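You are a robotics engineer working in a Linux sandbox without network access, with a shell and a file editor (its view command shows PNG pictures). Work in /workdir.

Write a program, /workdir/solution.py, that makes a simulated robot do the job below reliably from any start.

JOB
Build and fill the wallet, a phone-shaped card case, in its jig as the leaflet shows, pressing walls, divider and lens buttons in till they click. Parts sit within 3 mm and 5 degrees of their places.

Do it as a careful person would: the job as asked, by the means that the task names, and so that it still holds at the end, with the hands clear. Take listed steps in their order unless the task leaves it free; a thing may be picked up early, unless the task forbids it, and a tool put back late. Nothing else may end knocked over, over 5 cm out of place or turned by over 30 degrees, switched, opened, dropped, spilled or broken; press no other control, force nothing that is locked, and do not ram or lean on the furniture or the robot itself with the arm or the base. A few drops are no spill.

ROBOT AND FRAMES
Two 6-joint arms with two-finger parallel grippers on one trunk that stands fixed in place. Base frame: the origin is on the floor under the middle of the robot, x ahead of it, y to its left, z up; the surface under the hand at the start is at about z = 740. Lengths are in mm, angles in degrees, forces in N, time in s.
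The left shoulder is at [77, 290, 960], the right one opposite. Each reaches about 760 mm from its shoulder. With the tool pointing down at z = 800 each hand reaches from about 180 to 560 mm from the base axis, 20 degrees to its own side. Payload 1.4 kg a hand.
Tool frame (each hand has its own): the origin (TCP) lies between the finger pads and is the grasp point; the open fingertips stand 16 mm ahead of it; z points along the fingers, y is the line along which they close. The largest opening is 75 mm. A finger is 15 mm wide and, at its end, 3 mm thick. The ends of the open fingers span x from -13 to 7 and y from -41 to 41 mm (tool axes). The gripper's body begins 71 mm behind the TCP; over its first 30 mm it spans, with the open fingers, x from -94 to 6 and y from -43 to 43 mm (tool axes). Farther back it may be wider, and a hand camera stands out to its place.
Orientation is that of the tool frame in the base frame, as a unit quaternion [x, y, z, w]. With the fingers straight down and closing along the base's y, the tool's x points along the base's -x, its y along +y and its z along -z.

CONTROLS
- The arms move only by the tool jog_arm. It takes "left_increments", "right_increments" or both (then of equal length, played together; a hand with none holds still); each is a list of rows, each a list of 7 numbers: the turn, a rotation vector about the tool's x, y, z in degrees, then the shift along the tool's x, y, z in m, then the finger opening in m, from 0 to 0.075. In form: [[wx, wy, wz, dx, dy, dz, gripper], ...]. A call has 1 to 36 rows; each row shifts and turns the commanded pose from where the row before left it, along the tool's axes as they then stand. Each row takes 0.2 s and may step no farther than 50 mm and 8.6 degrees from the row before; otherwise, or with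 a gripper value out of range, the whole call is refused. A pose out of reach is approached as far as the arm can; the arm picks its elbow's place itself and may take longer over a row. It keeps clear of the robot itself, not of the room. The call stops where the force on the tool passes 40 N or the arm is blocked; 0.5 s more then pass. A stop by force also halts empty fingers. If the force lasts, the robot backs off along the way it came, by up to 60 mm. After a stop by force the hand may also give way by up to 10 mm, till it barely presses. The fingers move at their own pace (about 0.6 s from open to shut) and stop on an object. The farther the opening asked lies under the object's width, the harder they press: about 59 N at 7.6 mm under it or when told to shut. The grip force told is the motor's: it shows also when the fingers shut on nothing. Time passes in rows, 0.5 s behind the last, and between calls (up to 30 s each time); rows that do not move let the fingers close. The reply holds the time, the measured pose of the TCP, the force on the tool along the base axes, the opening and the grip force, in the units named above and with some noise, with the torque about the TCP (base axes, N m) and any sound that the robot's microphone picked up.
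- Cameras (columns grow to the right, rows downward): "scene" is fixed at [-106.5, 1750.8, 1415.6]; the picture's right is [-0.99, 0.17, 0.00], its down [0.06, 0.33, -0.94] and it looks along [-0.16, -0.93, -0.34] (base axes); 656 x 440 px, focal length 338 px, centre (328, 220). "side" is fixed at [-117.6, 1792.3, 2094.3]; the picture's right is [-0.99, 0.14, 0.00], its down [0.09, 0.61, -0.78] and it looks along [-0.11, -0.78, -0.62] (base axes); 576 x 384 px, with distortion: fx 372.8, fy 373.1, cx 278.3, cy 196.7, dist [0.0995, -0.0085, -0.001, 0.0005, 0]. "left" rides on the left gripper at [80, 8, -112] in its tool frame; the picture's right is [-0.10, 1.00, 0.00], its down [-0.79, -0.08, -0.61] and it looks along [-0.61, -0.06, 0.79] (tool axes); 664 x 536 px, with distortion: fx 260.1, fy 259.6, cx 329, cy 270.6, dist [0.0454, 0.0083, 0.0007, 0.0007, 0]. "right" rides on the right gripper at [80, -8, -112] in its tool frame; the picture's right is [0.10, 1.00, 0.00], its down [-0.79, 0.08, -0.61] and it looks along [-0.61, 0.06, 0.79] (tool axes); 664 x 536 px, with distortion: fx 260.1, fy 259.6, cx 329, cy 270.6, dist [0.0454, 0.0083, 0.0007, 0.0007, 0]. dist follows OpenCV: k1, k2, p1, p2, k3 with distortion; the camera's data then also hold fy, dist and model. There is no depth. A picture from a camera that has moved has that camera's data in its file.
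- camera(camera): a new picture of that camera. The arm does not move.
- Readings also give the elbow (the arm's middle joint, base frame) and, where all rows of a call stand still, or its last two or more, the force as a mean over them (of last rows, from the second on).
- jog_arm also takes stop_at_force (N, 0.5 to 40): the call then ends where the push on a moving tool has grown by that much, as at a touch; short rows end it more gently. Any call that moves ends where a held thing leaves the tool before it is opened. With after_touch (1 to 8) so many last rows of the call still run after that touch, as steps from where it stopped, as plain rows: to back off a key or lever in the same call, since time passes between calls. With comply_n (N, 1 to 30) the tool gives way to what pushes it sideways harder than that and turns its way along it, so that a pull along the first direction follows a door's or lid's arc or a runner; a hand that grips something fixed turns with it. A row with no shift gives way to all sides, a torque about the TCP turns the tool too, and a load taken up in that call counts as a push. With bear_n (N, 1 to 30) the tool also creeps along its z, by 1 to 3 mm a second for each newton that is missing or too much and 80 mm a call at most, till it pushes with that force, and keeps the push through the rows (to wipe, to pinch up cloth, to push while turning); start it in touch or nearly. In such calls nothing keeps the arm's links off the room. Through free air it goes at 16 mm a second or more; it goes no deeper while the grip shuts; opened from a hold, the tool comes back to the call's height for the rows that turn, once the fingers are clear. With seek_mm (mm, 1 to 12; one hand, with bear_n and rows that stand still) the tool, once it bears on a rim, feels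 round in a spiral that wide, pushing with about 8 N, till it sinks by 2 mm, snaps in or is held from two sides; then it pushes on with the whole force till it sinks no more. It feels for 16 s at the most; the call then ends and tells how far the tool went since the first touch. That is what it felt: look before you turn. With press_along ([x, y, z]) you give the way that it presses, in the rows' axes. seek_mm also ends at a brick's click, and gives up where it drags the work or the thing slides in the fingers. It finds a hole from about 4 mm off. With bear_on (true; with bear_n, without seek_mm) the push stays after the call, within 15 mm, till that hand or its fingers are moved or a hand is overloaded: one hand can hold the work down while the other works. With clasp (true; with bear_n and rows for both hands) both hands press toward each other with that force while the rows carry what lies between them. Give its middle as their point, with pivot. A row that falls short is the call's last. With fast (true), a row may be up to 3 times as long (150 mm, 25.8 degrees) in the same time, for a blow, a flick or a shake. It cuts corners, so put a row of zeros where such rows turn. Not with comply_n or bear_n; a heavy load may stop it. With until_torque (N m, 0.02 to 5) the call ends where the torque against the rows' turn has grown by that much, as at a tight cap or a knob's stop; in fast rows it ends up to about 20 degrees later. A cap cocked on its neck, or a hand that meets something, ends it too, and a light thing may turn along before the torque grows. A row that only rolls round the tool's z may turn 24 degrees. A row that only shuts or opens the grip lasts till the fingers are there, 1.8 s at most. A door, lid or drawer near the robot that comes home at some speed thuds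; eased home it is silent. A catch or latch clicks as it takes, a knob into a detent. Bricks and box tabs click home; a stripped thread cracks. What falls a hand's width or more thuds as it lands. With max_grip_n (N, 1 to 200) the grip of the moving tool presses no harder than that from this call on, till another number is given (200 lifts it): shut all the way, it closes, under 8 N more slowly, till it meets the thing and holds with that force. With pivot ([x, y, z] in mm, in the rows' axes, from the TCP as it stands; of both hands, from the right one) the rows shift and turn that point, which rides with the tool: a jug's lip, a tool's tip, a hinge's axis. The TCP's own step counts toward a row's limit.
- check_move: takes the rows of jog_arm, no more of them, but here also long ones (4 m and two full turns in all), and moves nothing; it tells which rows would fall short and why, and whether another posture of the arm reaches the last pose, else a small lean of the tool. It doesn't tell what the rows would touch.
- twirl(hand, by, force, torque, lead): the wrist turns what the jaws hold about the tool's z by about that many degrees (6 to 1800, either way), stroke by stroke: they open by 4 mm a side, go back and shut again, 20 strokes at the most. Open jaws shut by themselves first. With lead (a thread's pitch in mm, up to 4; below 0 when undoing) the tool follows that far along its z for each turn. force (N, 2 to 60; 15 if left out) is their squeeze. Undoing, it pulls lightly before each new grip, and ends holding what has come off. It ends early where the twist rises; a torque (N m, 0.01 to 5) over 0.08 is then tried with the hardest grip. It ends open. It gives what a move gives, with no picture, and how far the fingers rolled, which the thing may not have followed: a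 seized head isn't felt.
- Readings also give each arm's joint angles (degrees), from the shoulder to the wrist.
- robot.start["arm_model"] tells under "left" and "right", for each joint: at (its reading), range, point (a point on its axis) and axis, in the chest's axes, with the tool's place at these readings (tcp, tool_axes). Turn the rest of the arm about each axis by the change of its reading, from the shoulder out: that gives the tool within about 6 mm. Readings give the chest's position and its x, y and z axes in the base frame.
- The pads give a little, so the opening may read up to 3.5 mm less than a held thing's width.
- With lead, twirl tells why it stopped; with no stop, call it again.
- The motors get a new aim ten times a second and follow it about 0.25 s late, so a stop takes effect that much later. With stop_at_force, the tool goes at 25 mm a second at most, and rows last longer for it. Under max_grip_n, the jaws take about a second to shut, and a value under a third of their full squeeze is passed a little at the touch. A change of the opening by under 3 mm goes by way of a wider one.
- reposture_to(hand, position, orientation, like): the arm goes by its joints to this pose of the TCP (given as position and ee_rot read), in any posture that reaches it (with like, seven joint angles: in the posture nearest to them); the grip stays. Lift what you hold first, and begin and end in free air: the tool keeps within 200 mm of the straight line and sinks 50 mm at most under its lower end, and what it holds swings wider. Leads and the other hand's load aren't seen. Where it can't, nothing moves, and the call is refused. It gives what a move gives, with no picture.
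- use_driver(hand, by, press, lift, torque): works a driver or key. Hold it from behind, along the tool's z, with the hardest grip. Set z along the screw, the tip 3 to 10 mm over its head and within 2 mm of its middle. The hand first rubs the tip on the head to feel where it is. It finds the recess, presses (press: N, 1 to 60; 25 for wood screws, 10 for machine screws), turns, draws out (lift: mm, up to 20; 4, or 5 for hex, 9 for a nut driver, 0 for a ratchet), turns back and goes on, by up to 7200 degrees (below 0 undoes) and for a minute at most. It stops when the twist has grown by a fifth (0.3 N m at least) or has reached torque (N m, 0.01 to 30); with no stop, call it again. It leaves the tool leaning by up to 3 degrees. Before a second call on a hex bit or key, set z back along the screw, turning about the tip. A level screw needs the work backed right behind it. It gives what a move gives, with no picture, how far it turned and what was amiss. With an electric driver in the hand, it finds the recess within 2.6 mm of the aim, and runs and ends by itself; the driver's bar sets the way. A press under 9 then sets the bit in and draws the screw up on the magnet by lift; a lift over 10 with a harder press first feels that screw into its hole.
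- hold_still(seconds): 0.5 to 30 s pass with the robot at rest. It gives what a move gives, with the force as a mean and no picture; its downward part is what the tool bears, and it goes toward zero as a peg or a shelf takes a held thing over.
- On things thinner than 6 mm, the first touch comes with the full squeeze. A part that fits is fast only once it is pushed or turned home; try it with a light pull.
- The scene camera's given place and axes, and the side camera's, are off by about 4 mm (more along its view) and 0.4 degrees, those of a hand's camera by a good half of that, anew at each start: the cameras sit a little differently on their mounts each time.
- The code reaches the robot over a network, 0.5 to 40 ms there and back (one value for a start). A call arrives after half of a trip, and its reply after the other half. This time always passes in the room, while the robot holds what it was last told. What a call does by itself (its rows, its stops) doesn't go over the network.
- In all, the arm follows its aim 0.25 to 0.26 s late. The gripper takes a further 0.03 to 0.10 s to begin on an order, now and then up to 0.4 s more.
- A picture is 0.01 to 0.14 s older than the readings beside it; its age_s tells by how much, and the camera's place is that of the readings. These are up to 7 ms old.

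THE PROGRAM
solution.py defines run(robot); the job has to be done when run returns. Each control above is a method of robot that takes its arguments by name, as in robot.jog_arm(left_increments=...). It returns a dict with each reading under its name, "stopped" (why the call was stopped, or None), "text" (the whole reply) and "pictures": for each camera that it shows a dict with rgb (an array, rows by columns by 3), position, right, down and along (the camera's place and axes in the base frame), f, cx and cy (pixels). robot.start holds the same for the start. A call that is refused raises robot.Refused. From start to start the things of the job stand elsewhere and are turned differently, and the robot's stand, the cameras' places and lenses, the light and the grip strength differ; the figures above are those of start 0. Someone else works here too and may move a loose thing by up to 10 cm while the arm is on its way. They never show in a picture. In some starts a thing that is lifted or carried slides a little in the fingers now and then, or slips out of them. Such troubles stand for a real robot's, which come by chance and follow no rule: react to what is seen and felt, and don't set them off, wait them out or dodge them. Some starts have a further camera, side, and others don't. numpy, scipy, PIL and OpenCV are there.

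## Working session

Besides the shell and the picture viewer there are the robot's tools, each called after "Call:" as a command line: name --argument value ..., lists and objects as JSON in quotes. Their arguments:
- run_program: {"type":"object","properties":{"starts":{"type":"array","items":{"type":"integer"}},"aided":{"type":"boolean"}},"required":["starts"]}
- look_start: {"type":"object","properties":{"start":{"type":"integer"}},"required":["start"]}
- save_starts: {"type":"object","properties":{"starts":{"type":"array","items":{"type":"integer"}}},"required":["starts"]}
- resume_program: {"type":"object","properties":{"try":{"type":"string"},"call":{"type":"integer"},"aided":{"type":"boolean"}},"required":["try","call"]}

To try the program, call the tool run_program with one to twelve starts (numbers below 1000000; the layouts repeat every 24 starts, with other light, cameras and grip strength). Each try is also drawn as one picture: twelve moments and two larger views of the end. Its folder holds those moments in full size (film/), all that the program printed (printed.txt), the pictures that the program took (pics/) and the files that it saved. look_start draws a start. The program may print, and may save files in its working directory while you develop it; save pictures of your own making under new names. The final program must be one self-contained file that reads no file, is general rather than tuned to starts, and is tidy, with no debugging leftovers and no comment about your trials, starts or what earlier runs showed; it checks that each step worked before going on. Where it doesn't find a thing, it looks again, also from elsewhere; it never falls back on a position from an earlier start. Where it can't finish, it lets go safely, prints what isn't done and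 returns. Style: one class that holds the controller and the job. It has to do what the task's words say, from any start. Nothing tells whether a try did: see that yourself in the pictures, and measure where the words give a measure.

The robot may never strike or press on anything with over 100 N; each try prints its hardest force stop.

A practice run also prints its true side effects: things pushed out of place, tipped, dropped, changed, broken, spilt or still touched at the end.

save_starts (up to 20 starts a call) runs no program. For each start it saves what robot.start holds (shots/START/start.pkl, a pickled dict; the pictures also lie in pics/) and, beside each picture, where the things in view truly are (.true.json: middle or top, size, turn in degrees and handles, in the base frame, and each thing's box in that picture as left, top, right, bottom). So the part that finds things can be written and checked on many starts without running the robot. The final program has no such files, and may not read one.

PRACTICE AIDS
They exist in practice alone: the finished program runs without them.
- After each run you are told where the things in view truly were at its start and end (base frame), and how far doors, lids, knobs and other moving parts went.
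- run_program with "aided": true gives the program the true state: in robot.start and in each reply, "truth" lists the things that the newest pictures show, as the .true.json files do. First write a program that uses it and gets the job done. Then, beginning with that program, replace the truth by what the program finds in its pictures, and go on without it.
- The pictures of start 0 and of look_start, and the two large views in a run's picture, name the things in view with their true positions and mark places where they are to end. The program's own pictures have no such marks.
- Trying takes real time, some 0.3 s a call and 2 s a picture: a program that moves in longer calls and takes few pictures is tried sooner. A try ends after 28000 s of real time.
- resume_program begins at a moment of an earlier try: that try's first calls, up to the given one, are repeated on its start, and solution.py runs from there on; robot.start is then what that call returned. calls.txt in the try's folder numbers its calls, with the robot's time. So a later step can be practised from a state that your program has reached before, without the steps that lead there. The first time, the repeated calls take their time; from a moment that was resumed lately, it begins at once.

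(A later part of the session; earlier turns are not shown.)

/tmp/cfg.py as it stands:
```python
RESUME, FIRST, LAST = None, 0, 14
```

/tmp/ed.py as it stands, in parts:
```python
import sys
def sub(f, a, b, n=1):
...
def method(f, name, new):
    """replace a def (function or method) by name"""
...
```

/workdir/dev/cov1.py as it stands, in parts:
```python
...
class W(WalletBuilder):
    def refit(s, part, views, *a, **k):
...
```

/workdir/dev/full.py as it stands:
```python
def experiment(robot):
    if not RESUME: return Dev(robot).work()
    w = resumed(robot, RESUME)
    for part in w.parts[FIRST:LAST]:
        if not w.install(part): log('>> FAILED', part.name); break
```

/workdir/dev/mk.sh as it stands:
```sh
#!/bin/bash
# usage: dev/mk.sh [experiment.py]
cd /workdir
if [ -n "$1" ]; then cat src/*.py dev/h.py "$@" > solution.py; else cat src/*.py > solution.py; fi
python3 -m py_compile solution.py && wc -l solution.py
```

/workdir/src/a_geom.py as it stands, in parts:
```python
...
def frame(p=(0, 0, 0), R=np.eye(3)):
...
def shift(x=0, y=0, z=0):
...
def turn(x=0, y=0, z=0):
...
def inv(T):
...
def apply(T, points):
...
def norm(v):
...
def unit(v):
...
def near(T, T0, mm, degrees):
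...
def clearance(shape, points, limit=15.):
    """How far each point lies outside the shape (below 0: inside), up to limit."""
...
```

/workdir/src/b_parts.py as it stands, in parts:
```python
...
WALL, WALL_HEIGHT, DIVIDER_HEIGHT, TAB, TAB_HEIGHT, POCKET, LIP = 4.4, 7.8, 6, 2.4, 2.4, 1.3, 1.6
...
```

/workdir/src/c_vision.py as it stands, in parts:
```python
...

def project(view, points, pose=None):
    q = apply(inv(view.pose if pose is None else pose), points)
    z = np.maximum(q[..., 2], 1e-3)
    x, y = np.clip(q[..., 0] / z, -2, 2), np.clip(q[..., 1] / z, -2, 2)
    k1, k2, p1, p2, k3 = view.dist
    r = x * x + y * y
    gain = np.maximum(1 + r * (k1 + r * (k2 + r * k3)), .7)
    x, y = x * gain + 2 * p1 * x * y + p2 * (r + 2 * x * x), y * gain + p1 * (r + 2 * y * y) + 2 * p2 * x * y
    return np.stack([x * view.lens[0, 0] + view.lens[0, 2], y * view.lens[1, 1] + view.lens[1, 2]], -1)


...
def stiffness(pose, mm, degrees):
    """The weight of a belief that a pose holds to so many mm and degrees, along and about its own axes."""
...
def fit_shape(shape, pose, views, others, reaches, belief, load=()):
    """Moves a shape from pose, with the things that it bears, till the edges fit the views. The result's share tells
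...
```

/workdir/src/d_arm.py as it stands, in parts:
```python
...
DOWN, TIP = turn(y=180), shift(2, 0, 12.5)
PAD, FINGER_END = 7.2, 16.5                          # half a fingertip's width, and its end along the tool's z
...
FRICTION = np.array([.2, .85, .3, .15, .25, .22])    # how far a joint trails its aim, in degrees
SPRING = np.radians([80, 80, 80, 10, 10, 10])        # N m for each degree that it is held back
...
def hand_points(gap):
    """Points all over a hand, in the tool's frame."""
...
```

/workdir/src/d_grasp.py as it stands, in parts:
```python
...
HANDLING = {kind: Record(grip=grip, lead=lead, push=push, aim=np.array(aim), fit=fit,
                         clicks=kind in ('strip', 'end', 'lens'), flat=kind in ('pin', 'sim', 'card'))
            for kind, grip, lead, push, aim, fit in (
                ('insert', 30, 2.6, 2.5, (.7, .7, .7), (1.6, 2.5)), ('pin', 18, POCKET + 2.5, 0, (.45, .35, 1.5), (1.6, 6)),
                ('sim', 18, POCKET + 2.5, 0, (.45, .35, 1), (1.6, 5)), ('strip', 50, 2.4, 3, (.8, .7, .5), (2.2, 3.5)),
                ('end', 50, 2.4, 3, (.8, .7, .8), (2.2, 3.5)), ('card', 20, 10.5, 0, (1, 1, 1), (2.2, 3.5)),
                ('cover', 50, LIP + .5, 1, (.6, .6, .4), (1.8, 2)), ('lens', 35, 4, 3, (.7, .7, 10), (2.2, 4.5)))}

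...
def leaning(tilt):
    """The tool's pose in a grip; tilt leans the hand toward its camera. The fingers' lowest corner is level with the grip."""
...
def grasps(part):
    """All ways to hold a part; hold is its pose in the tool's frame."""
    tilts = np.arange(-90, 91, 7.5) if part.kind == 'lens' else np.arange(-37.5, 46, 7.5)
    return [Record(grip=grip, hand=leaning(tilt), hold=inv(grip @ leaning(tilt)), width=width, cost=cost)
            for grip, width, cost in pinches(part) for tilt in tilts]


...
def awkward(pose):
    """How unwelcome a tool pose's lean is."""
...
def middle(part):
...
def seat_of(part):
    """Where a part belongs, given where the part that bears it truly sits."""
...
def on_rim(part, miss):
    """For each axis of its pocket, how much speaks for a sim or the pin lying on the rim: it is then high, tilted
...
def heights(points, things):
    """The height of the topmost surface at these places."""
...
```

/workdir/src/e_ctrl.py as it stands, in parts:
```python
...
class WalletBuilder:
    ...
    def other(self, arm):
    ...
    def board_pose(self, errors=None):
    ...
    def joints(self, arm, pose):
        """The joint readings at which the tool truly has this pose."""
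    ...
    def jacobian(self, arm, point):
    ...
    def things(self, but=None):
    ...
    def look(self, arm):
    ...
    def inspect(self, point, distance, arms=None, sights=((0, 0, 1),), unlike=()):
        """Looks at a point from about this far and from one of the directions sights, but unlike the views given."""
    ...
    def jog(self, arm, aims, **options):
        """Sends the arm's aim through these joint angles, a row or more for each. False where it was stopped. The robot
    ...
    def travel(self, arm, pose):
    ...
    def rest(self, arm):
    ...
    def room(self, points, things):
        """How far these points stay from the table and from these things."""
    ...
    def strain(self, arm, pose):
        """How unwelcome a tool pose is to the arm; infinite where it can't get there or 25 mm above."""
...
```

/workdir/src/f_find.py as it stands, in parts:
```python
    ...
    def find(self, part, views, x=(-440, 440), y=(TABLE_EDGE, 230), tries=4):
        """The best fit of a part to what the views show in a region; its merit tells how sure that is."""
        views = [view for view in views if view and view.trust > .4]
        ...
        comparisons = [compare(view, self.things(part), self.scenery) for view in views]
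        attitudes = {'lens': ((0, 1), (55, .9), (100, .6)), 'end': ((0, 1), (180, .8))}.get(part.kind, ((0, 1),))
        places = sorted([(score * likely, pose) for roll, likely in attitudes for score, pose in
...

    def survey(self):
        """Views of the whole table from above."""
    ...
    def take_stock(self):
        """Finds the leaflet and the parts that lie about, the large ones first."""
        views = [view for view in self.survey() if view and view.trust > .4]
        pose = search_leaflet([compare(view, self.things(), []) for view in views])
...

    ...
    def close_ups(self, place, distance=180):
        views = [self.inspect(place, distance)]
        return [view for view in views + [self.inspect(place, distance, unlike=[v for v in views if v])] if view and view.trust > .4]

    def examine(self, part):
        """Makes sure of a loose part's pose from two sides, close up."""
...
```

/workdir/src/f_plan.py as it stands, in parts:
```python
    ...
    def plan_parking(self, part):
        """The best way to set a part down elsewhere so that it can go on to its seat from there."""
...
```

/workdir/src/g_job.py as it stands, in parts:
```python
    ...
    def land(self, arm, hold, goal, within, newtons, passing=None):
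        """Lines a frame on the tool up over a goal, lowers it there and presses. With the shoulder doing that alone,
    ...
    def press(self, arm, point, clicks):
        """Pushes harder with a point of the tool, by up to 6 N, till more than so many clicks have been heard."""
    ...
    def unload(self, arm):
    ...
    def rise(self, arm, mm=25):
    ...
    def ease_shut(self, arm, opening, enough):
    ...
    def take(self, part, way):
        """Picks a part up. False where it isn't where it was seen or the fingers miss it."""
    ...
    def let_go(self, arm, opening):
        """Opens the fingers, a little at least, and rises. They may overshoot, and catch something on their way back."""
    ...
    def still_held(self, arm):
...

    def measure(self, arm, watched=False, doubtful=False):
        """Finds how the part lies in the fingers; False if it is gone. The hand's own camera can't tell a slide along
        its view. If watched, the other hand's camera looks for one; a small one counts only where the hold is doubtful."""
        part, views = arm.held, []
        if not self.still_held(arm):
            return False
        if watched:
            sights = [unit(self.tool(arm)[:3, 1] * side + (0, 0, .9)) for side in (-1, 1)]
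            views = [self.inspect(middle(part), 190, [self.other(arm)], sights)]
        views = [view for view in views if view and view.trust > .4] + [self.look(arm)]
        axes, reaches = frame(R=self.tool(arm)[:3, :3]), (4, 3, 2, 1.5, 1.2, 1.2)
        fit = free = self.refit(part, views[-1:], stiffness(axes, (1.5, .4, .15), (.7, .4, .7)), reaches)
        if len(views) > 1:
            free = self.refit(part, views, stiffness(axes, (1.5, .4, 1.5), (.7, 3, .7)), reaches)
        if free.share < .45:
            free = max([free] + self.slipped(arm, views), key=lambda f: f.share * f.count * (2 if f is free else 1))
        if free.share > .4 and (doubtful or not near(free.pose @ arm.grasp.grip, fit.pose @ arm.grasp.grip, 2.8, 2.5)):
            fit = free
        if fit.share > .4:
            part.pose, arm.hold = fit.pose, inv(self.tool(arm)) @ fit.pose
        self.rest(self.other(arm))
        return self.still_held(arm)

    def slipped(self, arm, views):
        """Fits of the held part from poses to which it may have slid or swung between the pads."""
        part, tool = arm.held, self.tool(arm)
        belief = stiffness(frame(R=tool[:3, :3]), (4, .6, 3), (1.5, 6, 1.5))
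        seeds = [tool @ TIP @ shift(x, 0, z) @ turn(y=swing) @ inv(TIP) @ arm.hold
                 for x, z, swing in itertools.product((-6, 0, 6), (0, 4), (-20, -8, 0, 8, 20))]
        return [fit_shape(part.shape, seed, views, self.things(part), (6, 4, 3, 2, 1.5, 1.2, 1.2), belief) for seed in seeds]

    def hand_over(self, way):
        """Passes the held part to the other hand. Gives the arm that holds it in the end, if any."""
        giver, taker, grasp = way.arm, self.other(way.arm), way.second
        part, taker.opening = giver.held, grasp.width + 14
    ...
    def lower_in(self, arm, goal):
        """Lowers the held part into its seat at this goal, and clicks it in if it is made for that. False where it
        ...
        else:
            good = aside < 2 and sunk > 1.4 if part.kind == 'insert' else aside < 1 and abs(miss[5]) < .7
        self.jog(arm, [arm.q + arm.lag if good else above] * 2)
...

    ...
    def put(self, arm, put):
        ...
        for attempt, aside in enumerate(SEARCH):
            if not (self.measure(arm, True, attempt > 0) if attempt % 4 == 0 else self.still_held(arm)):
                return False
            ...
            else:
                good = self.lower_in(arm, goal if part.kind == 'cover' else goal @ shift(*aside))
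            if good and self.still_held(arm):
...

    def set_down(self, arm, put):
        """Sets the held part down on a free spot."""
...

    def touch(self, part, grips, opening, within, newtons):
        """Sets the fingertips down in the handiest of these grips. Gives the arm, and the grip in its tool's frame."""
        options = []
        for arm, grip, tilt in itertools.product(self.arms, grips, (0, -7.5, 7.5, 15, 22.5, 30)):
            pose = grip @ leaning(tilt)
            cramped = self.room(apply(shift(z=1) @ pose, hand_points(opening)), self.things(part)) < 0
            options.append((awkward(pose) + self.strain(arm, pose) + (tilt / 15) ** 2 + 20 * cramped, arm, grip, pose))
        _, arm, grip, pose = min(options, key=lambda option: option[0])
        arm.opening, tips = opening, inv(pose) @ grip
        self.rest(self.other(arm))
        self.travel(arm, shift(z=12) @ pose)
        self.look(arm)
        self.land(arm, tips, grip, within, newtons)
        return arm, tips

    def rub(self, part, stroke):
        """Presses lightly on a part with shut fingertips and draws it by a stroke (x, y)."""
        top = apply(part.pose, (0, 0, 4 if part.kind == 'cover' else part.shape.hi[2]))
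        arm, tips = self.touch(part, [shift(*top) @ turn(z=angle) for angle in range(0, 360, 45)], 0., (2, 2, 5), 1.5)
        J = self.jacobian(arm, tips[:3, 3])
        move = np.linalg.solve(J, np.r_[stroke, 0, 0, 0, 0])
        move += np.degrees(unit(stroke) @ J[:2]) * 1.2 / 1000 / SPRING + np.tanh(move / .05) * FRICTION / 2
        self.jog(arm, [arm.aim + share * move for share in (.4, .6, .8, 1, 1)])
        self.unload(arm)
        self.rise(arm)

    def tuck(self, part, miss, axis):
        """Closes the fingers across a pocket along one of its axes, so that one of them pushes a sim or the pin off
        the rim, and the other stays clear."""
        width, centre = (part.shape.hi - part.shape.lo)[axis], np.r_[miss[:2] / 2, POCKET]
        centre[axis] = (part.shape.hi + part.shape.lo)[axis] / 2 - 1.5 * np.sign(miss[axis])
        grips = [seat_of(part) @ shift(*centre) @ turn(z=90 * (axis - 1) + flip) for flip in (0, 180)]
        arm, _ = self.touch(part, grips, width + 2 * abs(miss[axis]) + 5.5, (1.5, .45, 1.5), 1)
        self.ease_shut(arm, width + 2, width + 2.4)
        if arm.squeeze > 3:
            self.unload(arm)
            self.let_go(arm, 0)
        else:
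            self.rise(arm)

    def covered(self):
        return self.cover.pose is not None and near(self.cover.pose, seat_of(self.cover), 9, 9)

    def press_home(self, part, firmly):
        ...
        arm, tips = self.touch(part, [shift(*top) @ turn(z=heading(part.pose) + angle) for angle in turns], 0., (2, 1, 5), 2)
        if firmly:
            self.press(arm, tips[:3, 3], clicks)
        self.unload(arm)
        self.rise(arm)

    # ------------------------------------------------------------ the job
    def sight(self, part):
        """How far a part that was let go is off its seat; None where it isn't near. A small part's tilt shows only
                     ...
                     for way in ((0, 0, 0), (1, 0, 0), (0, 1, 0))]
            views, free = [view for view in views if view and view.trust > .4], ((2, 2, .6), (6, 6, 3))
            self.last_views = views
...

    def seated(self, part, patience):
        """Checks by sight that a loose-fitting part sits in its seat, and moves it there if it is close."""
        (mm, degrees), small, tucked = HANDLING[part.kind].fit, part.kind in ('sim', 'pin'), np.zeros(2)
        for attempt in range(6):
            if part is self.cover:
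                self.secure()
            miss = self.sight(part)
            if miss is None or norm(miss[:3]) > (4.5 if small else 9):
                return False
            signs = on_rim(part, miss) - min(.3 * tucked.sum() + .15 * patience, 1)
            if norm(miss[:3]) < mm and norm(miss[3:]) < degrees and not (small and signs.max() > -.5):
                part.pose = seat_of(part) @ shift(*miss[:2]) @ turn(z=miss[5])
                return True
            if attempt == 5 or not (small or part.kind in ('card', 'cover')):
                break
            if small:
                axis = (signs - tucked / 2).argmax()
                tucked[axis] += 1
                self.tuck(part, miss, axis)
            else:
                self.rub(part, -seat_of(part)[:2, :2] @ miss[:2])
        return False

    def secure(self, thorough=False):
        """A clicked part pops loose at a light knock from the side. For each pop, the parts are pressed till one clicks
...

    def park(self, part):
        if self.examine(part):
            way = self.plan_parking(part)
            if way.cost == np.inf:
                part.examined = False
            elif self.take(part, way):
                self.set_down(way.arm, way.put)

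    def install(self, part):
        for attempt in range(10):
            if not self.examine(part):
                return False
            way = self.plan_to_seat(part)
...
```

```bash
cd /workdir; cat src/d_arm.py | sed -n 1,60p
```

```text
# ---------------------------------------------------------------- an arm

DOWN, TIP = turn(y=180), shift(2, 0, 12.5)
PAD, FINGER_END = 7.2, 16.5                          # half a fingertip's width, and its end along the tool's z
JOINT_RANGE = np.array([(-100, 100), (-88, 118), (-88, 85), (-178, -2), (-88, 88), (-118, 118)], float)
FRICTION = np.array([.2, .85, .3, .15, .25, .22])    # how far a joint trails its aim, in degrees
SPRING = np.radians([80, 80, 80, 10, 10, 10])        # N m for each degree that it is held back

# What may be wrong with an arm's readings, as standard deviations: for each joint its zero, its sag, its
# backlash and what changes from place to place; and where the shoulder sits.
ARM_DOUBT = np.r_[[1.6] * 6, .5, 1, 1, 1, .7, .4, [.1] * 6, [.25] * 6, [2] * 3]
PLAY = slice(18, 24)


def arm_frames(side, q):
    """The shoulder, the elbow, the wrist's two joints and the tool (base frame); side is 1 on the left, else -1."""
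    shoulder = frame((60, 300 * side, 960), rot((0, 0, q[0]))) @ frame((20, 0, 0), rot((0, q[1], 0)))
    elbow = shoulder @ frame((0, 0, 264), rot((0, q[2], 0)))
    pitch = elbow @ frame((245, 0, 60), rot((0, q[3], 0)))
    wrist = pitch @ frame((0, 0, -74), rot((q[4], 0, 0)) @ rot((0, 0, q[5])))
    return shoulder, elbow, pitch, wrist, wrist @ frame((-44, 0, -166.3), DOWN[:3, :3])


def arm_jacobian(side, q, point):
    """How a point of the tool's frame shifts and the tool turns for a degree of each joint (base frame)."""
    shoulder, elbow, pitch, wrist, tool = arm_frames(side, q)
    axes = np.array([(0, 0, 1), shoulder[:3, 1], elbow[:3, 1], pitch[:3, 1], pitch[:3, 0], wrist[:3, 2]])
    pivots = np.array([(60, 300 * side, 960), shoulder[:3, 3], elbow[:3, 3], pitch[:3, 3], wrist[:3, 3], wrist[:3, 3]])
    return np.c_[np.radians(np.cross(axes, apply(tool, point) - pivots)), axes].T


def read_joints(side, angles, position):
    """The joint readings in this file's signs, refined by the finer reading of the tool's place."""
    q = (np.delete(np.array(angles, float), 2) - (0, 0, 90, 90, 90, 0)) * (-side, 1, 1, 1, side, side)
    J = arm_jacobian(side, q, (0, 0, 0))[:3]
    return q + J.T @ np.linalg.solve(J @ J.T + 3 * np.eye(3), position - arm_frames(side, q)[-1][:3, 3])


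def arm_joints(side, T):
    """The joint angles for a tool pose in the base frame; beyond reach the elbow's angle leaves its range."""
    x, y, z = apply(T, (-44, 0, -166.3)) - (60, 300 * side, 960)
    yaw = np.degrees(np.arctan2(y, x))
    M = rot((0, 0, -yaw)) @ T[:3, :3] @ DOWN[:3, :3]
    pitch = np.arctan2(M[0, 2], M[2, 2])
    out, up, forearm = np.hypot(x, y) - 20 + 74 * np.sin(pitch), z + 74 * np.cos(pitch), np.hypot(245, 60)
    reach = (out * out + up * up - 264 ** 2 - forearm ** 2) / (2 * 264 * forearm)
    bend = np.arccos(np.clip(reach, -1, 1))
    shoulder = np.arctan2(out, up) - np.arctan2(forearm * np.sin(bend), 264 + forearm * np.cos(bend))
    elbow = bend - np.arctan2(245, 60) - 10 * max(reach - 1, 0)
    return np.r_[yaw, np.degrees((shoulder, elbow, pitch - shoulder - elbow, -np.arcsin(np.clip(M[1, 2], -1, 1)),
                                  np.arctan2(M[1, 0], M[1, 1])))]


def joint_room(q):
    """Degrees to the nearest joint limit; the straight elbow counts as one."""
    return min((q - JOINT_RANGE[:, 0]).min(), (JOINT_RANGE[:, 1] - q).min(), (q[2] + 76) / 4)
```

```bash
cd /workdir; cp -r src /tmp/src_bak_1210; python3 - <<'EOF'
exec(open('/workdir/dev/ed.py').read())
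G='src/g_job.py'
method(G,'measure','''
    def measure(self, arm, watched=False, doubtful=False):
        """Finds how the part lies in the fingers; False if it is gone. The hand's own camera can't tell a slide along
        its view. If watched, the other hand's camera looks for one; a small one counts only where the hold is doubtful."""
        part, views = arm.held, []
        if not self.still_held(arm):
            return False
        sights = [unit(self.tool(arm)[:3, 1] * side + (0, 0, .9)) for side in (-1, 1)]
        for distance in (190, 250) if watched else ():
            views = views or trusted([self.inspect(middle(part), distance, [self.other(arm)], sights)])
        views.append(self.look(arm))
        axes, reaches = frame(R=self.tool(arm)[:3, :3]), (4, 3, 2, 1.5, 1.2, 1.2)
        fit = free = self.refit(part, views[-1:], stiffness(axes, (1.5, .4, .15), (.7, .4, .7)), reaches)
        if len(views) > 1:
            free = self.refit(part, views, stiffness(axes, (1.5, .4, 1.5), (.7, 3, .7)), reaches)
        if free.share < .45:
            free = max([free] + self.slipped(arm, views), key=lambda f: f.share * f.count * (2 if f is free else 1))
        if free.share > .4 and (doubtful or not near(free.pose @ arm.grasp.grip, fit.pose @ arm.grasp.grip, 2.8, 2.5)):
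            fit = free
        if fit.share > .4:
            part.pose, arm.hold = fit.pose, inv(self.tool(arm)) @ fit.pose
        self.rest(self.other(arm))
        return self.still_held(arm)
''')
method(G,'slipped','''
    def slipped(self, arm, views):
        """Good fits of the held part in poses to which it may have slid or swung, and still be between the pads."""
        part, tool = arm.held, self.tool(arm)
        belief = stiffness(frame(R=tool[:3, :3]), (4, .6, 3), (1.5, 6, 1.5))
        seeds = [tool @ TIP @ shift(x, 0, z) @ turn(y=swing) @ inv(TIP) @ arm.hold
                 for x, z, swing in itertools.product((-6, 0, 6), (0, 4), (-20, -8, 0, 8, 20))]
        fits = [fit_shape(part.shape, seed, views, self.things(part), (6, 4, 3, 2, 1.5, 1.2, 1.2), belief) for seed in seeds]
        pads = apply(tool, list(itertools.product((-6, 0, 6), [0], np.arange(6, FINGER_END, .5))))
        return [fit for fit in fits if fit.share > .5 and clearance(part.shape, apply(inv(fit.pose), pads)).min() < 0]
''')
sub(G,"self.measure(arm, True, attempt > 0) if","self.measure(arm, True, attempt > 0 or part is self.cover) if")
sub(G,"good = self.lower_in(arm, goal if part.kind == 'cover' else goal @ shift(*aside))","good = self.lower_in(arm, goal @ shift(*np.multiply(aside, {'cover': 0, 'insert': .4}.get(part.kind, 1))))")
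sub(G,"sunk > 1.4 if part.kind","sunk > 1.2 if part.kind")
method(G,'touch','''
    def touch(self, part, grips, opening, within, newtons):
        """Sets the fingertips down in the handiest of these grips. Gives the arm, and the grip in its tool's frame."""
        options = []
        for arm, grip, tilt in itertools.product(self.arms, grips, (0, -7.5, 7.5, 15, 22.5, 30, 42, 55)):
            pose = grip @ leaning(tilt)
            cramped = self.room(apply(shift(z=1) @ pose, hand_points(opening)), self.things(part)) < 0
            cost = awkward(pose) + self.strain(arm, pose) + (tilt / 15) ** 2 + 20 * cramped
            options.append((cost, arm, grip, pose))
        cost, arm, grip, pose = min(options, key=lambda option: option[0])
        if cost == np.inf:
            return None, None
        arm.opening, tips = opening, inv(pose) @ grip
        self.rest(self.other(arm))
        self.travel(arm, shift(z=12) @ pose)
        self.look(arm)
        self.land(arm, tips, grip, within, newtons)
        return arm, tips
''')
method(G,'rub','''
    def rub(self, part, stroke):
        """Presses lightly on a part with shut fingertips and draws it by a stroke (x, y)."""
        place = apply(part.pose, (0, 0, part.shape.hi[2] / 2))
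        top = shift(*place[:2], heights(place[None], [part])[0])
        arm, tips = self.touch(part, [top @ turn(z=angle) for angle in range(0, 360, 30)], 0., (2, 2, 5), 1.5)
        if arm:
            move = self.joints(arm, shift(*stroke) @ self.tool(arm)) - self.joints(arm, self.tool(arm))
            pull = np.degrees(unit(stroke) @ self.jacobian(arm, tips[:3, 3])[:2]) * 1.2 / 1000 / SPRING
            move += pull + np.tanh(move / .05) * FRICTION / 2
            self.jog(arm, [arm.aim + share * move for share in (.4, .6, .8, 1, 1)])
            self.unload(arm)
            self.rise(arm)
''')
method(G,'tuck','''
    def tuck(self, part, miss, axis):
        """Closes the fingers across a pocket along one of its axes, so that one of them pushes a sim or the pin off
        the rim, and the other stays clear."""
        width, centre = (part.shape.hi - part.shape.lo)[axis], np.r_[miss[:2] / 2, POCKET]
        stroke = np.clip(miss[axis], -1.4, 1.4)
        centre[axis] = (part.shape.hi + part.shape.lo)[axis] / 2 + miss[axis] - stroke - 1.5 * np.sign(stroke)
        grips = [seat_of(part) @ shift(*centre) @ turn(z=90 * (axis - 1) + flip) for flip in (0, 180)]
        arm, _ = self.touch(part, grips, width + 2 * abs(stroke) + 5.5, (1.5, .45, 1.5), 1)
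        if arm:
            self.ease_shut(arm, width + 2, width + 2.4)
            if arm.squeeze > 3:
                self.unload(arm)
                self.let_go(arm, 0)
            else:
                self.rise(arm)
''')
sub(G,"""        if firmly:
            self.press(arm, tips[:3, 3], clicks)
        self.unload(arm)
        self.rise(arm)""","""        if arm:
            if firmly:
                self.press(arm, tips[:3, 3], clicks)
            self.unload(arm)
            self.rise(arm)""")
method(G,'seated','''
    def seated(self, part, patience):
        """Checks by sight that a part sits in its seat. A flat one that is close is moved there; any other gets a
        second look."""
        handling, small, tucked = HANDLING[part.kind], part.kind in ('sim', 'pin'), np.zeros(2)
        (mm, degrees), looks = handling.fit, 8 if handling.flat else 2
        for attempt in range(looks):
            if part is self.cover:
                self.secure()
            miss = self.sight(part)
            if miss is None or norm(miss[:3]) > (6 if small else 9):
                return False
            signs = on_rim(part, miss) - min(.3 * tucked.sum() + .15 * patience, 1)
            if norm(miss[:3]) < mm + .05 * patience and norm(miss[3:]) < degrees and not (small and signs.max() > -.5):
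                part.pose = seat_of(part) @ shift(*miss[:2]) @ turn(z=miss[5])
                return True
            if small and attempt < looks - 1:
                axis = (signs - tucked / 2).argmax()
                tucked[axis] += 1
                self.tuck(part, miss, axis)
            elif handling.flat and attempt < looks - 1:
                self.rub(part, -seat_of(part)[:2, :2] @ miss[:2])
        return False
''')
method(G,'park','''
    def park(self, part):
        """Sets a part down where it is out of the way and easy to take. One that can't be taken is drawn closer."""
        if self.examine(part):
            way = self.plan_parking(part)
            if way.cost == np.inf:
                stroke = 35 * unit((apply(inv(self.board_pose()), (400, 0, 0)) - middle(part))[:2])
                self.rub(part, stroke)
                part.pose, part.examined, part.on_stand, self.overview = shift(*stroke / 2) @ part.pose, False, False, []
            elif self.take(part, way):
                self.set_down(way.arm, way.put)
''')
sub(G,"""            views, free = [view for view in views if view and view.trust > .4], ((2, 2, .6), (6, 6, 3))""","""            views, free = trusted(views), ((2, 2, .6), (6, 6, 3))""")
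sub('src/d_grasp.py',"(.45, .35, 1.5), (1.6, 6))","(.45, .35, 1.5), (1.6, 8))")
sub('src/d_grasp.py',"(.6, .6, .4), (1.8, 2))","(.6, .6, .4), (1.7, 2.5))")
sub('src/d_grasp.py',"np.arange(-90, 91, 7.5) if part.kind == 'lens'","np.r_[-135, -120, -105, np.arange(-90, 91, 7.5), 105, 120, 135] if part.kind == 'lens'")
F='src/f_find.py'
sub(F,"views = [view for view in views if view and view.trust > .4]\n","views = trusted(views)\n")
sub(F,"views = [view for view in self.survey() if view and view.trust > .4]","views = trusted(self.survey())")
sub(F,"return [view for view in views + [self.inspect(place, distance, unlike=[v for v in views if v])] if view and view.trust > .4]","return trusted(views + [self.inspect(place, distance, unlike=[view for view in views if view])])")
sub(F,"(55, .9), (100, .6))","(55, .9), (100, .6), (180, .5))")
sub('src/c_vision.py',"def project(view, points, pose=None):",'''def trusted(views):
    return [view for view in views if view and view.trust > .4]


def project(view, points, pose=None):''')
EOF
sed -n 1,159p src/c_wsearch.py
```

```text
# ---------------------------------------------------------------- searching

def level_grid(x, y, pitch, z):
    xs, ys = np.meshgrid(np.arange(*x, pitch), np.arange(*y, pitch))
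    return np.dstack([xs, ys, np.full(xs.shape, float(z))])


def from_above(grid, things):
    """The colours of the things at a level grid of points, and where there is none."""
    above = np.array((0, 0, 1e5))
    _, colours, who = trace(above, unit(grid.reshape(-1, 3) - above), things)
    return colours.reshape(grid.shape), who.reshape(grid.shape[:2]) < 0


def overhead(view, image, grid):
    """An image of the view at a grid of points, and how steeply each is seen (0: not at all)."""
    pixels, rays = project(view, grid), unit(grid - view.pose[:3, 3])
    return sample(image, pixels), np.maximum(-rays[..., 2], 0) * shows(view, pixels) * (rays @ view.pose[:3, 2] > .45)


def tones(rgb):
    """Colours as brightness and hue, on a scale where a change of light only adds to the first."""
    logs = np.log(np.maximum(rgb, 0) + 10)
    mean = logs.mean(-1, keepdims=True)
    return np.concatenate([mean, 2 * (logs - mean)], -1).astype(np.float32)


def blur(image, pixels):
    return cv2.GaussianBlur(image, (0, 0), pixels)


def rounded(radius):
    return cv2.getStructuringElement(cv2.MORPH_ELLIPSE, (2 * round(radius) + 1,) * 2)


def peaks(score, count, apart):
    """The cells of the highest values in a map that lie so many cells apart."""
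    score, found = score.copy(), []
    for _ in range(count):
        _, top, _, (i, j) = cv2.minMaxLoc(score)
        found.append((top, j, i))
        cv2.circle(score, (i, j), apart, -9, -1)
    return found


def search_board(view, things, pitch=5.):
    """The shifts and turns on the table that lay a plan of the things best on the view."""
    def detail(colours, shown):
        shown = shown.astype(np.float32)
        t = tones(colours) * shown[..., None]
        return blur((t - blur(t, 10) / (blur(shown, 10)[..., None] + 1e-3)) * shown[..., None], 1.5)

    plan, _ = from_above(level_grid((-340, 340), (-155, 155), pitch, BOARD_Z), things)
    plan, found = detail(plan, np.ones(plan.shape[:2])), []
    grid = level_grid((-700, 700), (-520, 520), pitch, BOARD_Z)
    for angle in range(-180, 180, 4):
        colours, steep = overhead(view, view.image, apply(turn(z=angle), grid))
        seen = detail(colours, steep > .3)
        energy = cv2.matchTemplate(seen ** 2, np.ones_like(plan), cv2.TM_CCORR)
        score = cv2.matchTemplate(seen, plan, cv2.TM_CCORR) / np.sqrt(energy + .2 * (plan ** 2).sum())
        found += [(top, turn(z=angle) @ shift(*grid[j, i, :2] + (340, 155))) for top, j, i in peaks(score, 2, 8)]
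    return [pose for _, pose in sorted(found, key=lambda f: -f[0])[:6]]


def compare(view, things, scenery):
    """The view's tones in even light, and how far they differ from those of the things that are known."""
    pixels = level_grid((.5, view.size[0]), (.5, view.size[1]), 2, 0)[..., :2]
    rays = rays_at(view, pixels)
    _, colours, who = trace(view.pose[:3, 3], rays, scenery + things)
    foreign = (who >= 0) & (who < len(scenery)) | (on_plane(view, pixels, TABLE_Z)[:, 1] < TABLE_EDGE)
    foreign = foreign.reshape(pixels.shape[:2]).astype(np.uint8)
    expected, foreign = (cv2.resize(image, view.size, interpolation=cv2.INTER_NEAREST)
                         for image in (colours.reshape(*pixels.shape[:2], 3), cv2.dilate(foreign, rounded(3))))
    board = (expected == GREY).all(-1) & (view.hidden == 0)
    gain = np.median(view.image[board], 0) / GREY if board.sum() > 500 else 1
    seen, expected = tones(view.image / gain), tones(np.minimum(expected, 252 / gain))
    shade = np.clip((seen - expected)[..., 0] * (view.hidden == 0), -.3, .3)
    seen[..., 0] -= (cv2.medianBlur((128 + 400 * shade).astype(np.uint8), 61) - 128.) / 400
    lo, hi = cv2.erode(expected, rounded(2)), cv2.dilate(expected, rounded(2))
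    darker = cv2.morphologyEx(seen[..., 0], cv2.MORPH_BLACKHAT, rounded(6)) * cv2.erode(np.uint8((hi - lo)[..., 0] < .05), rounded(1))
    return Record(view=view, tones=seen, expected=expected, known=(foreign == 0) & (cv2.dilate(view.hidden, rounded(3)) == 0),
                  new=np.clip((norm(seen - np.clip(seen, lo, hi)) - .07) / .2, 0, 1), shadow=np.clip((darker - .04) / .08, 0, 1))


def unlike(seen, colour):
    """From 0 to 1: how far tones are from a colour, which may be lit somewhat less or much more, or be paled by a sheen."""
    wanted = tones(np.array(colour))
    light, hue = seen[..., 0] - wanted[0], wanted[1:]
    light = np.minimum(light + .1, 0) + .3 * np.maximum(light - .1, 0)
    vivid = np.clip(seen[..., 1:] @ hue / (hue @ hue + 1e-6), .5, 1.3)
    return np.clip((np.hypot(light, norm(seen[..., 1:] - vivid[..., None] * hue)) - .1) / .3, 0, 1)


def evidence(seen, colour):
    """For each pixel, from -1 to 1: does it show this colour rather than what is known to be there? White on
    white shows by the shadow round it."""
    wrong, shadow = unlike(seen.tones, colour), 0
    if min(colour) > 180:
        shadow = cv2.dilate(seen.shadow, rounded(4)) * (1 - unlike(seen.expected, colour))
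    return seen.new * (1 - .7 * wrong) + (1 - seen.new) * (.6 * shadow - wrong)


def merged(comparisons, images, grid):
    """The mean of the views' images at a grid of points, in which the steepest view of each counts most."""
    total, weight = 0, 1e-5
    for seen, image in zip(comparisons, images):
        values, steep = overhead(seen.view, np.dstack([image, seen.known]).astype(np.float32), grid)
        steep = steep ** 12 * (values[..., 1] > .5)
        total, weight = total + values[..., 0] * steep, weight + steep
    return ((total - 1e-5) / weight).astype(np.float32)


def best_places(maps, stencils, grid, angles, count):
    """The scores and the poses on a grid at which stencils, turned by one of the angles, fit their maps best."""
    best, turned, n = np.full(grid.shape[:2], -9, np.float32), np.zeros(grid.shape[:2]), len(stencils[0])
    for angle in angles:
        M = cv2.getRotationMatrix2D((n // 2, n // 2), -angle, 1)
        score = sum(cv2.filter2D(image, -1, cv2.warpAffine(stencil, M, (n, n)), borderType=cv2.BORDER_CONSTANT)
                    for image, stencil in zip(maps, stencils))
        turned[score > best], best = angle, np.maximum(best, score)
    return [(top, shift(*grid[j, i]) @ turn(z=turned[j, i])) for top, j, i in peaks(best, count, 6)]


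def search_shape(shape, attitude, comparisons, x, y, heights, pitch=1.5):
    """The scores and the poses at which a shape that lies in this attitude best explains what is new in the views."""
    lying = Record(shape=shape, pose=attitude @ shift(*-(shape.lo + shape.hi) / 2))
    size = norm(shape.hi - shape.lo) / 2
    reach = pitch * np.ceil((size + 12) / pitch)
    colours, empty = from_above(level_grid((-reach, reach + .1), (-reach, reach + .1), pitch / 3, 0), [lying])
    n, wanted, stencils = round(2 * reach / pitch) + 1, [], []
    for colour in np.unique([layer.colour for layer in shape.layers], axis=0):
        mask = ~empty & (norm(unit(colours) - unit(colour)) < 1e-3) & (norm(colours) > .8 * norm(colour))
        if mask.sum() > .1 * (~empty).sum() and norm(tones(colour) - tones(np.array(DARK))) > .2:
            wanted.append(colour)
            stencils.append(cv2.resize(mask.astype(np.float32), (n, n), interpolation=cv2.INTER_AREA))
    if not stencils:
        return []
    area, inside = np.sum(stencils), cv2.resize((~empty).astype(np.uint8), (n, n), interpolation=cv2.INTER_NEAREST)
    ring = cv2.dilate(inside, rounded(12 / pitch)) - cv2.dilate(inside, rounded(4 / pitch))
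    stencils = [stencil / area for stencil in stencils] + [-.5 * ring.astype(np.float32) / max(area, ring.sum() / 5)]
    images, found = [[evidence(seen, colour) for seen in comparisons] for colour in wanted], []
    others = [seen.new * np.max([1 - unlike(seen.tones, colour) for colour in wanted], 0) for seen in comparisons]
    for z in heights:
        grid = level_grid(x, y, pitch, z)
        maps = [merged(comparisons, some, grid) for some in images]
        found += best_places(maps + [merged(comparisons, others, grid).clip(0, 1)], stencils, grid, np.arange(0, 360, min(200 / size, 30)), 5)
    return sorted([(score, pose @ lying.pose) for score, pose in found], key=lambda f: -f[0])


def search_leaflet(comparisons):
    """The pose of the leaflet, from its bright foot; None where there is none."""
    grid = level_grid((-450, 450), (100, 420), 3., TABLE_Z)
    bright = merged(comparisons, [seen.tones[..., 0] > np.log(115) for seen in comparisons], grid).clip(0, 1)
    stencil = np.zeros((141, 141), np.float32)
    stencil[71:76], stencil[65:70] = 1 / 705, -2 / 705
    score, pose = best_places([bright], [stencil], grid, np.arange(-40, 41), 1)[0]
    return pose @ turn(x=60) if score > .25 else None
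```

```bash
cd /workdir; dev/mk.sh dev/full.py /tmp/cfg.py
(timeout 280 python3 dev/det.py "[8,11]" > /tmp/d1.txt 2>&1 &); timeout 280 python3 dev/det.py "[15,23]" 2>&1 | cut -c1-260; sleep 5; cut -c1-260 /tmp/d1.txt
```

```text
2179 solution.py
15 [-66. 181.] g 0.90/0.70 0 11/11| w 0.83/0.69 0 6/6| l 0.90/0.93 3 27/0| l 0.83/0.72 0 5/5| d 0.50/0.76 1 2/0| l 0.74/0.79 0 2/0| l 0.79/0.66 1 23/27| 68s
23 [-93. 199.] g 0.92/0.76 1 3/3| w 0.84/0.82 0 6/6| l 0.91/0.84 1 5/4| l 0.69/0.78 0 4/4| d 0.90/0.94 0 1/0| l 0.55/0.69 1 0/0| l 0.50/0.67 0 89/92| 68s
8 [-51. 193.] g 0.94/0.82 0 4/5| w 0.85/0.67 1 8/6| l 0.92/0.83 3 31/0| l 0.83/0.79 1 12/1| d 0.79/0.90 2 17/17| l 0.73/0.62 1 0/0| l 0.38/0.77 129 129/63|[249. -65. 746.] 66s
11 [-99. 199.] g 0.95/0.64 1 10/11| w 0.77/0.62 1 8/8| l 0.99/0.81 1 98/90| l 0.99/0.85 1 75/90| d 0.89/0.85 1 15/0| l 0.93/0.77 1 0/0| l 0.37/0.75 7 123/59| 64s
```

```bash
cd /workdir; sed -i 's/(100, .6), (180, .5))/(100, .6))/' src/f_find.py; (timeout 280 python3 dev/det.py "[8]" > /tmp/d1.txt 2>&1 &); timeout 280 python3 dev/det.py "[11]" 2>&1 | cut -c100-260; sleep 5; cut -c100-260 /tmp/d1.txt; sed -i 's/(100, .6))/(100, .6), (180, .35))/' src/f_find.py; (timeout 280 python3 dev/det.py "[8]" > /tmp/d1.txt 2>&1 &); timeout 280 python3 dev/det.py "[11]" 2>&1 | cut -c100-260; sleep 5; cut -c100-260 /tmp/d1.txt
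```

```text
0.89/0.85 1 15/0| l 0.93/0.77 1 0/0| l 0.37/0.75 7 123/59| 66s
0.90 2 17/17| l 0.73/0.62 1 0/0| l 0.38/0.77 129 129/63|[249. -65. 746.] 66s
0.89/0.85 1 15/0| l 0.93/0.77 1 0/0| l 0.37/0.75 7 123/59| 67s
0.90 2 17/17| l 0.73/0.62 1 0/0| l 0.38/0.77 129 129/63|[249. -65. 746.] 69s
```

```bash
cd /workdir; dev/mk.sh dev/full.py /tmp/cfg.py
```

```text
2179 solution.py
```

Call:
run_program --starts '[8,11]' --aided true

```text
start 8: the program ran to its end; ended at 1478 s after 805 calls; force stops 0; side effects: none; picture: runs/037_start8/film.png
truly, at the start (base frame, mm): sim pocket insert middle [609.0, 55.0, 759.0], turned 0.0 degrees; red sim card middle [437.0, 110.0, 756.0], turned -90.0 degrees; green sim card middle [437.0, 55.0, 756.0], turned -90.0 degrees; orange eject pin middle [437.0, -3.0, 757.0], turned -90.0 degrees; yellow travel card middle [433.0, -195.0, 756.0], turned -90.0 degrees; purple travel card middle [513.0, -195.0, 756.0], turned -90.0 degrees; blue wallet cover middle [605.0, -148.0, 761.0], turned -90.0 degrees; long wall strip middle [663.0, 96.0, 745.0], turned 88.0 degrees; long wall strip middle [550.0, 187.0, 755.0], turned -97.0 degrees; white end wall middle [347.0, 41.0, 744.0], turned 27.0 degrees; grey end wall middle [590.0, 336.0, 755.0], turned -47.0 degrees; divider strip middle [390.0, 174.0, 750.0], turned 116.0 degrees; black lens button middle [393.0, -83.0, 748.0], turned 134.0 degrees; black lens button middle [453.0, 204.0, 754.0], turned 92.0 degrees; slotted wallet back middle [525.0, 55.0, 751.0], turned -90.0 degrees; wallet parts board middle [525.0, 55.0, 748.0], turned -90.0 degrees
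truly, at the end (base frame, mm): sim pocket insert middle [525.0, 0.0, 754.0], turned -90.0 degrees; yellow travel card middle [526.0, 72.0, 754.0], turned -90.0 degrees; purple travel card middle [525.0, 71.0, 755.0], turned -90.0 degrees; blue wallet cover middle [525.0, 55.0, 765.0], turned -90.0 degrees; long wall strip middle [559.0, 54.0, 756.0], turned 90.0 degrees; long wall strip middle [491.0, 54.0, 756.0], turned 90.0 degrees; white end wall middle [525.0, -13.0, 756.0], turned -90.0 degrees; grey end wall middle [525.0, 122.0, 756.0], turned -90.0 degrees; black lens button middle [513.0, -1.0, 771.0], turned -61.0 degrees; black lens button middle [537.0, -1.0, 771.0], turned 62.0 degrees; slotted wallet back middle [525.0, 54.0, 751.0], turned -90.0 degrees
The wallet is built and filled.
calls 805 real 1655 s in calls 1478 s

start 11: the program ran to its end; ended at 1548 s after 805 calls; force stops 0; side effects: wl cover is still touched; picture: runs/037_start11/film.png
truly, at the start (base frame, mm): sim pocket insert middle [559.0, 55.0, 759.0], turned 0.0 degrees; red sim card middle [387.0, 110.0, 756.0], turned -90.0 degrees; green sim card middle [387.0, 55.0, 756.0], turned -90.0 degrees; orange eject pin middle [387.0, -3.0, 757.0], turned -90.0 degrees; yellow travel card middle [383.0, -195.0, 756.0], turned -90.0 degrees; purple travel card middle [463.0, -195.0, 756.0], turned -90.0 degrees; blue wallet cover middle [555.0, -148.0, 761.0], turned -90.0 degrees; long wall strip middle [580.0, 299.0, 751.0], turned 98.0 degrees; long wall strip middle [422.0, -37.0, 751.0], turned 92.0 degrees; white end wall middle [342.0, 356.0, 748.0], turned -146.0 degrees; grey end wall middle [447.0, 377.0, 750.0], turned -154.0 degrees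; divider strip middle [298.0, 145.0, 744.0], turned -140.0 degrees; black lens button middle [560.0, 136.0, 754.0], turned -169.0 degrees; black lens button middle [607.0, 2.0, 748.0], turned -162.0 degrees; slotted wallet back middle [475.0, 55.0, 751.0], turned -90.0 degrees; wallet parts board middle [475.0, 55.0, 748.0], turned -90.0 degrees
truly, at the end (base frame, mm): sim pocket insert middle [475.0, 0.0, 754.0], turned -90.0 degrees; yellow travel card middle [476.0, 72.0, 754.0], turned -90.0 degrees; purple travel card middle [475.0, 72.0, 755.0], turned -90.0 degrees; blue wallet cover middle [476.0, 54.0, 765.0], turned -90.0 degrees; long wall strip middle [510.0, 54.0, 756.0], turned 90.0 degrees; long wall strip middle [441.0, 54.0, 756.0], turned -90.0 degrees; white end wall middle [476.0, -13.0, 756.0], turned -90.0 degrees; grey end wall middle [476.0, 122.0, 756.0], turned -90.0 degrees; black lens button middle [560.0, 136.0, 754.0], turned -169.0 degrees; black lens button middle [607.0, 2.0, 747.0], turned -165.0 degrees; wallet parts board middle [475.0, 55.0, 748.0], turned -90.0 degrees; slotted wallet back middle [476.0, 54.0, 751.0], turned -90.0 degrees; wallet leaflet middle [767.0, 155.0, 873.0], turned -88.0 degrees; projector base middle [645.0, 55.0, 436.0], turned -90.0 degrees
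options))
              ~~~~~~~~~~~~~~~~~~^^^^^^^^^^^^^^^^^^^^^^^^^^^^^^^^^^^^^^^^^^^^^^^^^^^^^^^^^^^^^^^^^^^^^^^^^^^^^^^^^^^^
  File "solution.py", line 2061, in call
    if len(s.calls) > s.limit: raise RuntimeError('CAP')
                               ^^^^^^^^^^^^^^^^^^^^^^^^^
RuntimeError: CAP

calls 805 real 1688 s in calls 1517 s
```

```bash
cd /workdir; dev/res.sh 037 6000
```

```text
== 037_start11
at[-0.1 -0.6 -1.6] sight65[-0.1 -0.0 0.1|0 -0 0]t0 DONE 65 insert
sight105[0.7 -0.5 0.2|1 1 1]t0 DONE 105 red sim
sight145[0.6 -0.6 0.3|-1 -2 -0]t0 DONE 145 green sim
sight182[-0.1 -0.5 0.2|-1 -1 1]t0 TUCK 182 1 sight203[0.2 0.4 -0.1|-1 -0 2]t0 DONE 203 eject pin
233 SNAP DONE 236 divider
HANDOVER 251 handed 268 right 286 SNAP DONE 289 far long wall
HANDOVER 303 handed 320 left 339 SNAP DONE 342 near long wall
377 SNAP DONE 380 grey end wall
LOSE 384 white end wall 418 SNAP DONE 421 white end wall
sight447[0.2 0.4 -0.1|-0 0 -0]t0 DONE 447 yellow card
sight484[-0.6 -0.7 0.2|-0 0 0]t0 DONE 484 purple card
REVIEW 484 sight492[-0.2 -0.6 0.2|-2 0 1]t0 sight501[-0.6 -0.3 0.4|1 -1 -1]t0 sight509[1.7 -0.6 0.4|-3 -6 0]t7 TUCK 509 0 519 POP sight527[0.5 -0.8 0.2|-5 -2 -0]t0 TUCK 527 1 sight544[0.5 0.6 -0.2|-3 -0 1]t0 at[0.1 -0.8 -1.3] 566 POP PRESS 568 white end wall 574 SNAP PRESS 576 grey end wall PRESS 589 near long wall PRESS 599 far long wall PRESS 606 white end wall PRESS 617 grey end wall PRESS 628 near long wall PRESS 640 far long wall PRESS 650 white end wall PRESS 658 grey end wall PRESS 666 near long wall PRESS 674 far long wall PRESS 683 white end wall PRESS 694 grey end wall PRESS 705 near long wall PRESS 716 far long wall PRESS 727 white end wall PRESS 735 grey end wall PRESS 743 near long wall PRESS 751 far long wall sight765[-0.1 0.1 -0.3|0 -0 -0]t0 DONE 765 cover
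PRESS 765 white end wall PRESS 773 grey end wall PRESS 782 near long wall PRESS 790 far long wall PRESS 798 white end wall def press_home(s, part, *a): log('PRESS', s.n(), part.name); super().press_home(part, *a) RuntimeError: CAP
== 037_start8
at[-0.5 -0.5 -1.6] sight75[-0.0 0.2 0.1|0 0 0]t0 DONE 75 insert
sight133[0.6 -0.5 0.5|1 -0 -2]t0 DONE 133 red sim
sight174[0.6 -0.4 0.3|-2 -2 -2]t0 DONE 174 green sim
sight218[-0.1 -0.7 -0.1|-2 1 -2]t0 DONE 218 eject pin
243 SNAP 245 POP DONE 246 divider
PRESS 246 divider 252 SNAP at[-1.5 -1.2 2.2] 309 SNAP DONE 312 far long wall
343 SNAP DONE 346 near long wall
373 SNAP DONE 376 grey end wall
411 SNAP 412 POP DONE 414 white end wall
PRESS 414 white end wall 420 SNAP sight454[-1.0 1.0 -0.0|-0 0 -0]t0 DONE 454 yellow card
sight489[0.2 0.5 0.2|-0 -0 0]t0 DONE 489 purple card
REVIEW 489 PRESS 489 white end wall PRESS 498 grey end wall PRESS 508 near long wall PRESS 515 far long wall PRESS 523 divider sight537[0.5 -0.2 -0.1|1 0 1]t0 sight545[0.8 0.6 0.1|2 -0 0]t0 sight553[0.4 0.6 -0.4|-1 -1 1]t0 584 POP at[0.4 -0.4 -2.0] PRESS 588 white end wall 594 SNAP sight601[-0.2 0.1 -0.3|0 0 0]t0 DONE 601 cover
629 SNAP, POP DONE 632 far lens
PRESS 632 white end wall 645 SNAP LOSE 651 near lens at[0.6 -0.3 -4.8] 700 POP 702 SNAP DONE 705 near lens
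PRESS 705 white end wall PRESS 715 grey end wall PRESS 724 near long wall PRESS 734 far long wall PRESS 742 near lens 748 SNAP, POP 749 SNAP REVIEW 750 PRESS 750 white end wall PRESS 759 grey end wall PRESS 767 near long wall PRESS 777 far long wall PRESS 784 near lens PRESS 792 far lens sight804[-0.2 0.2 -0.6|0 0 0]t0
```

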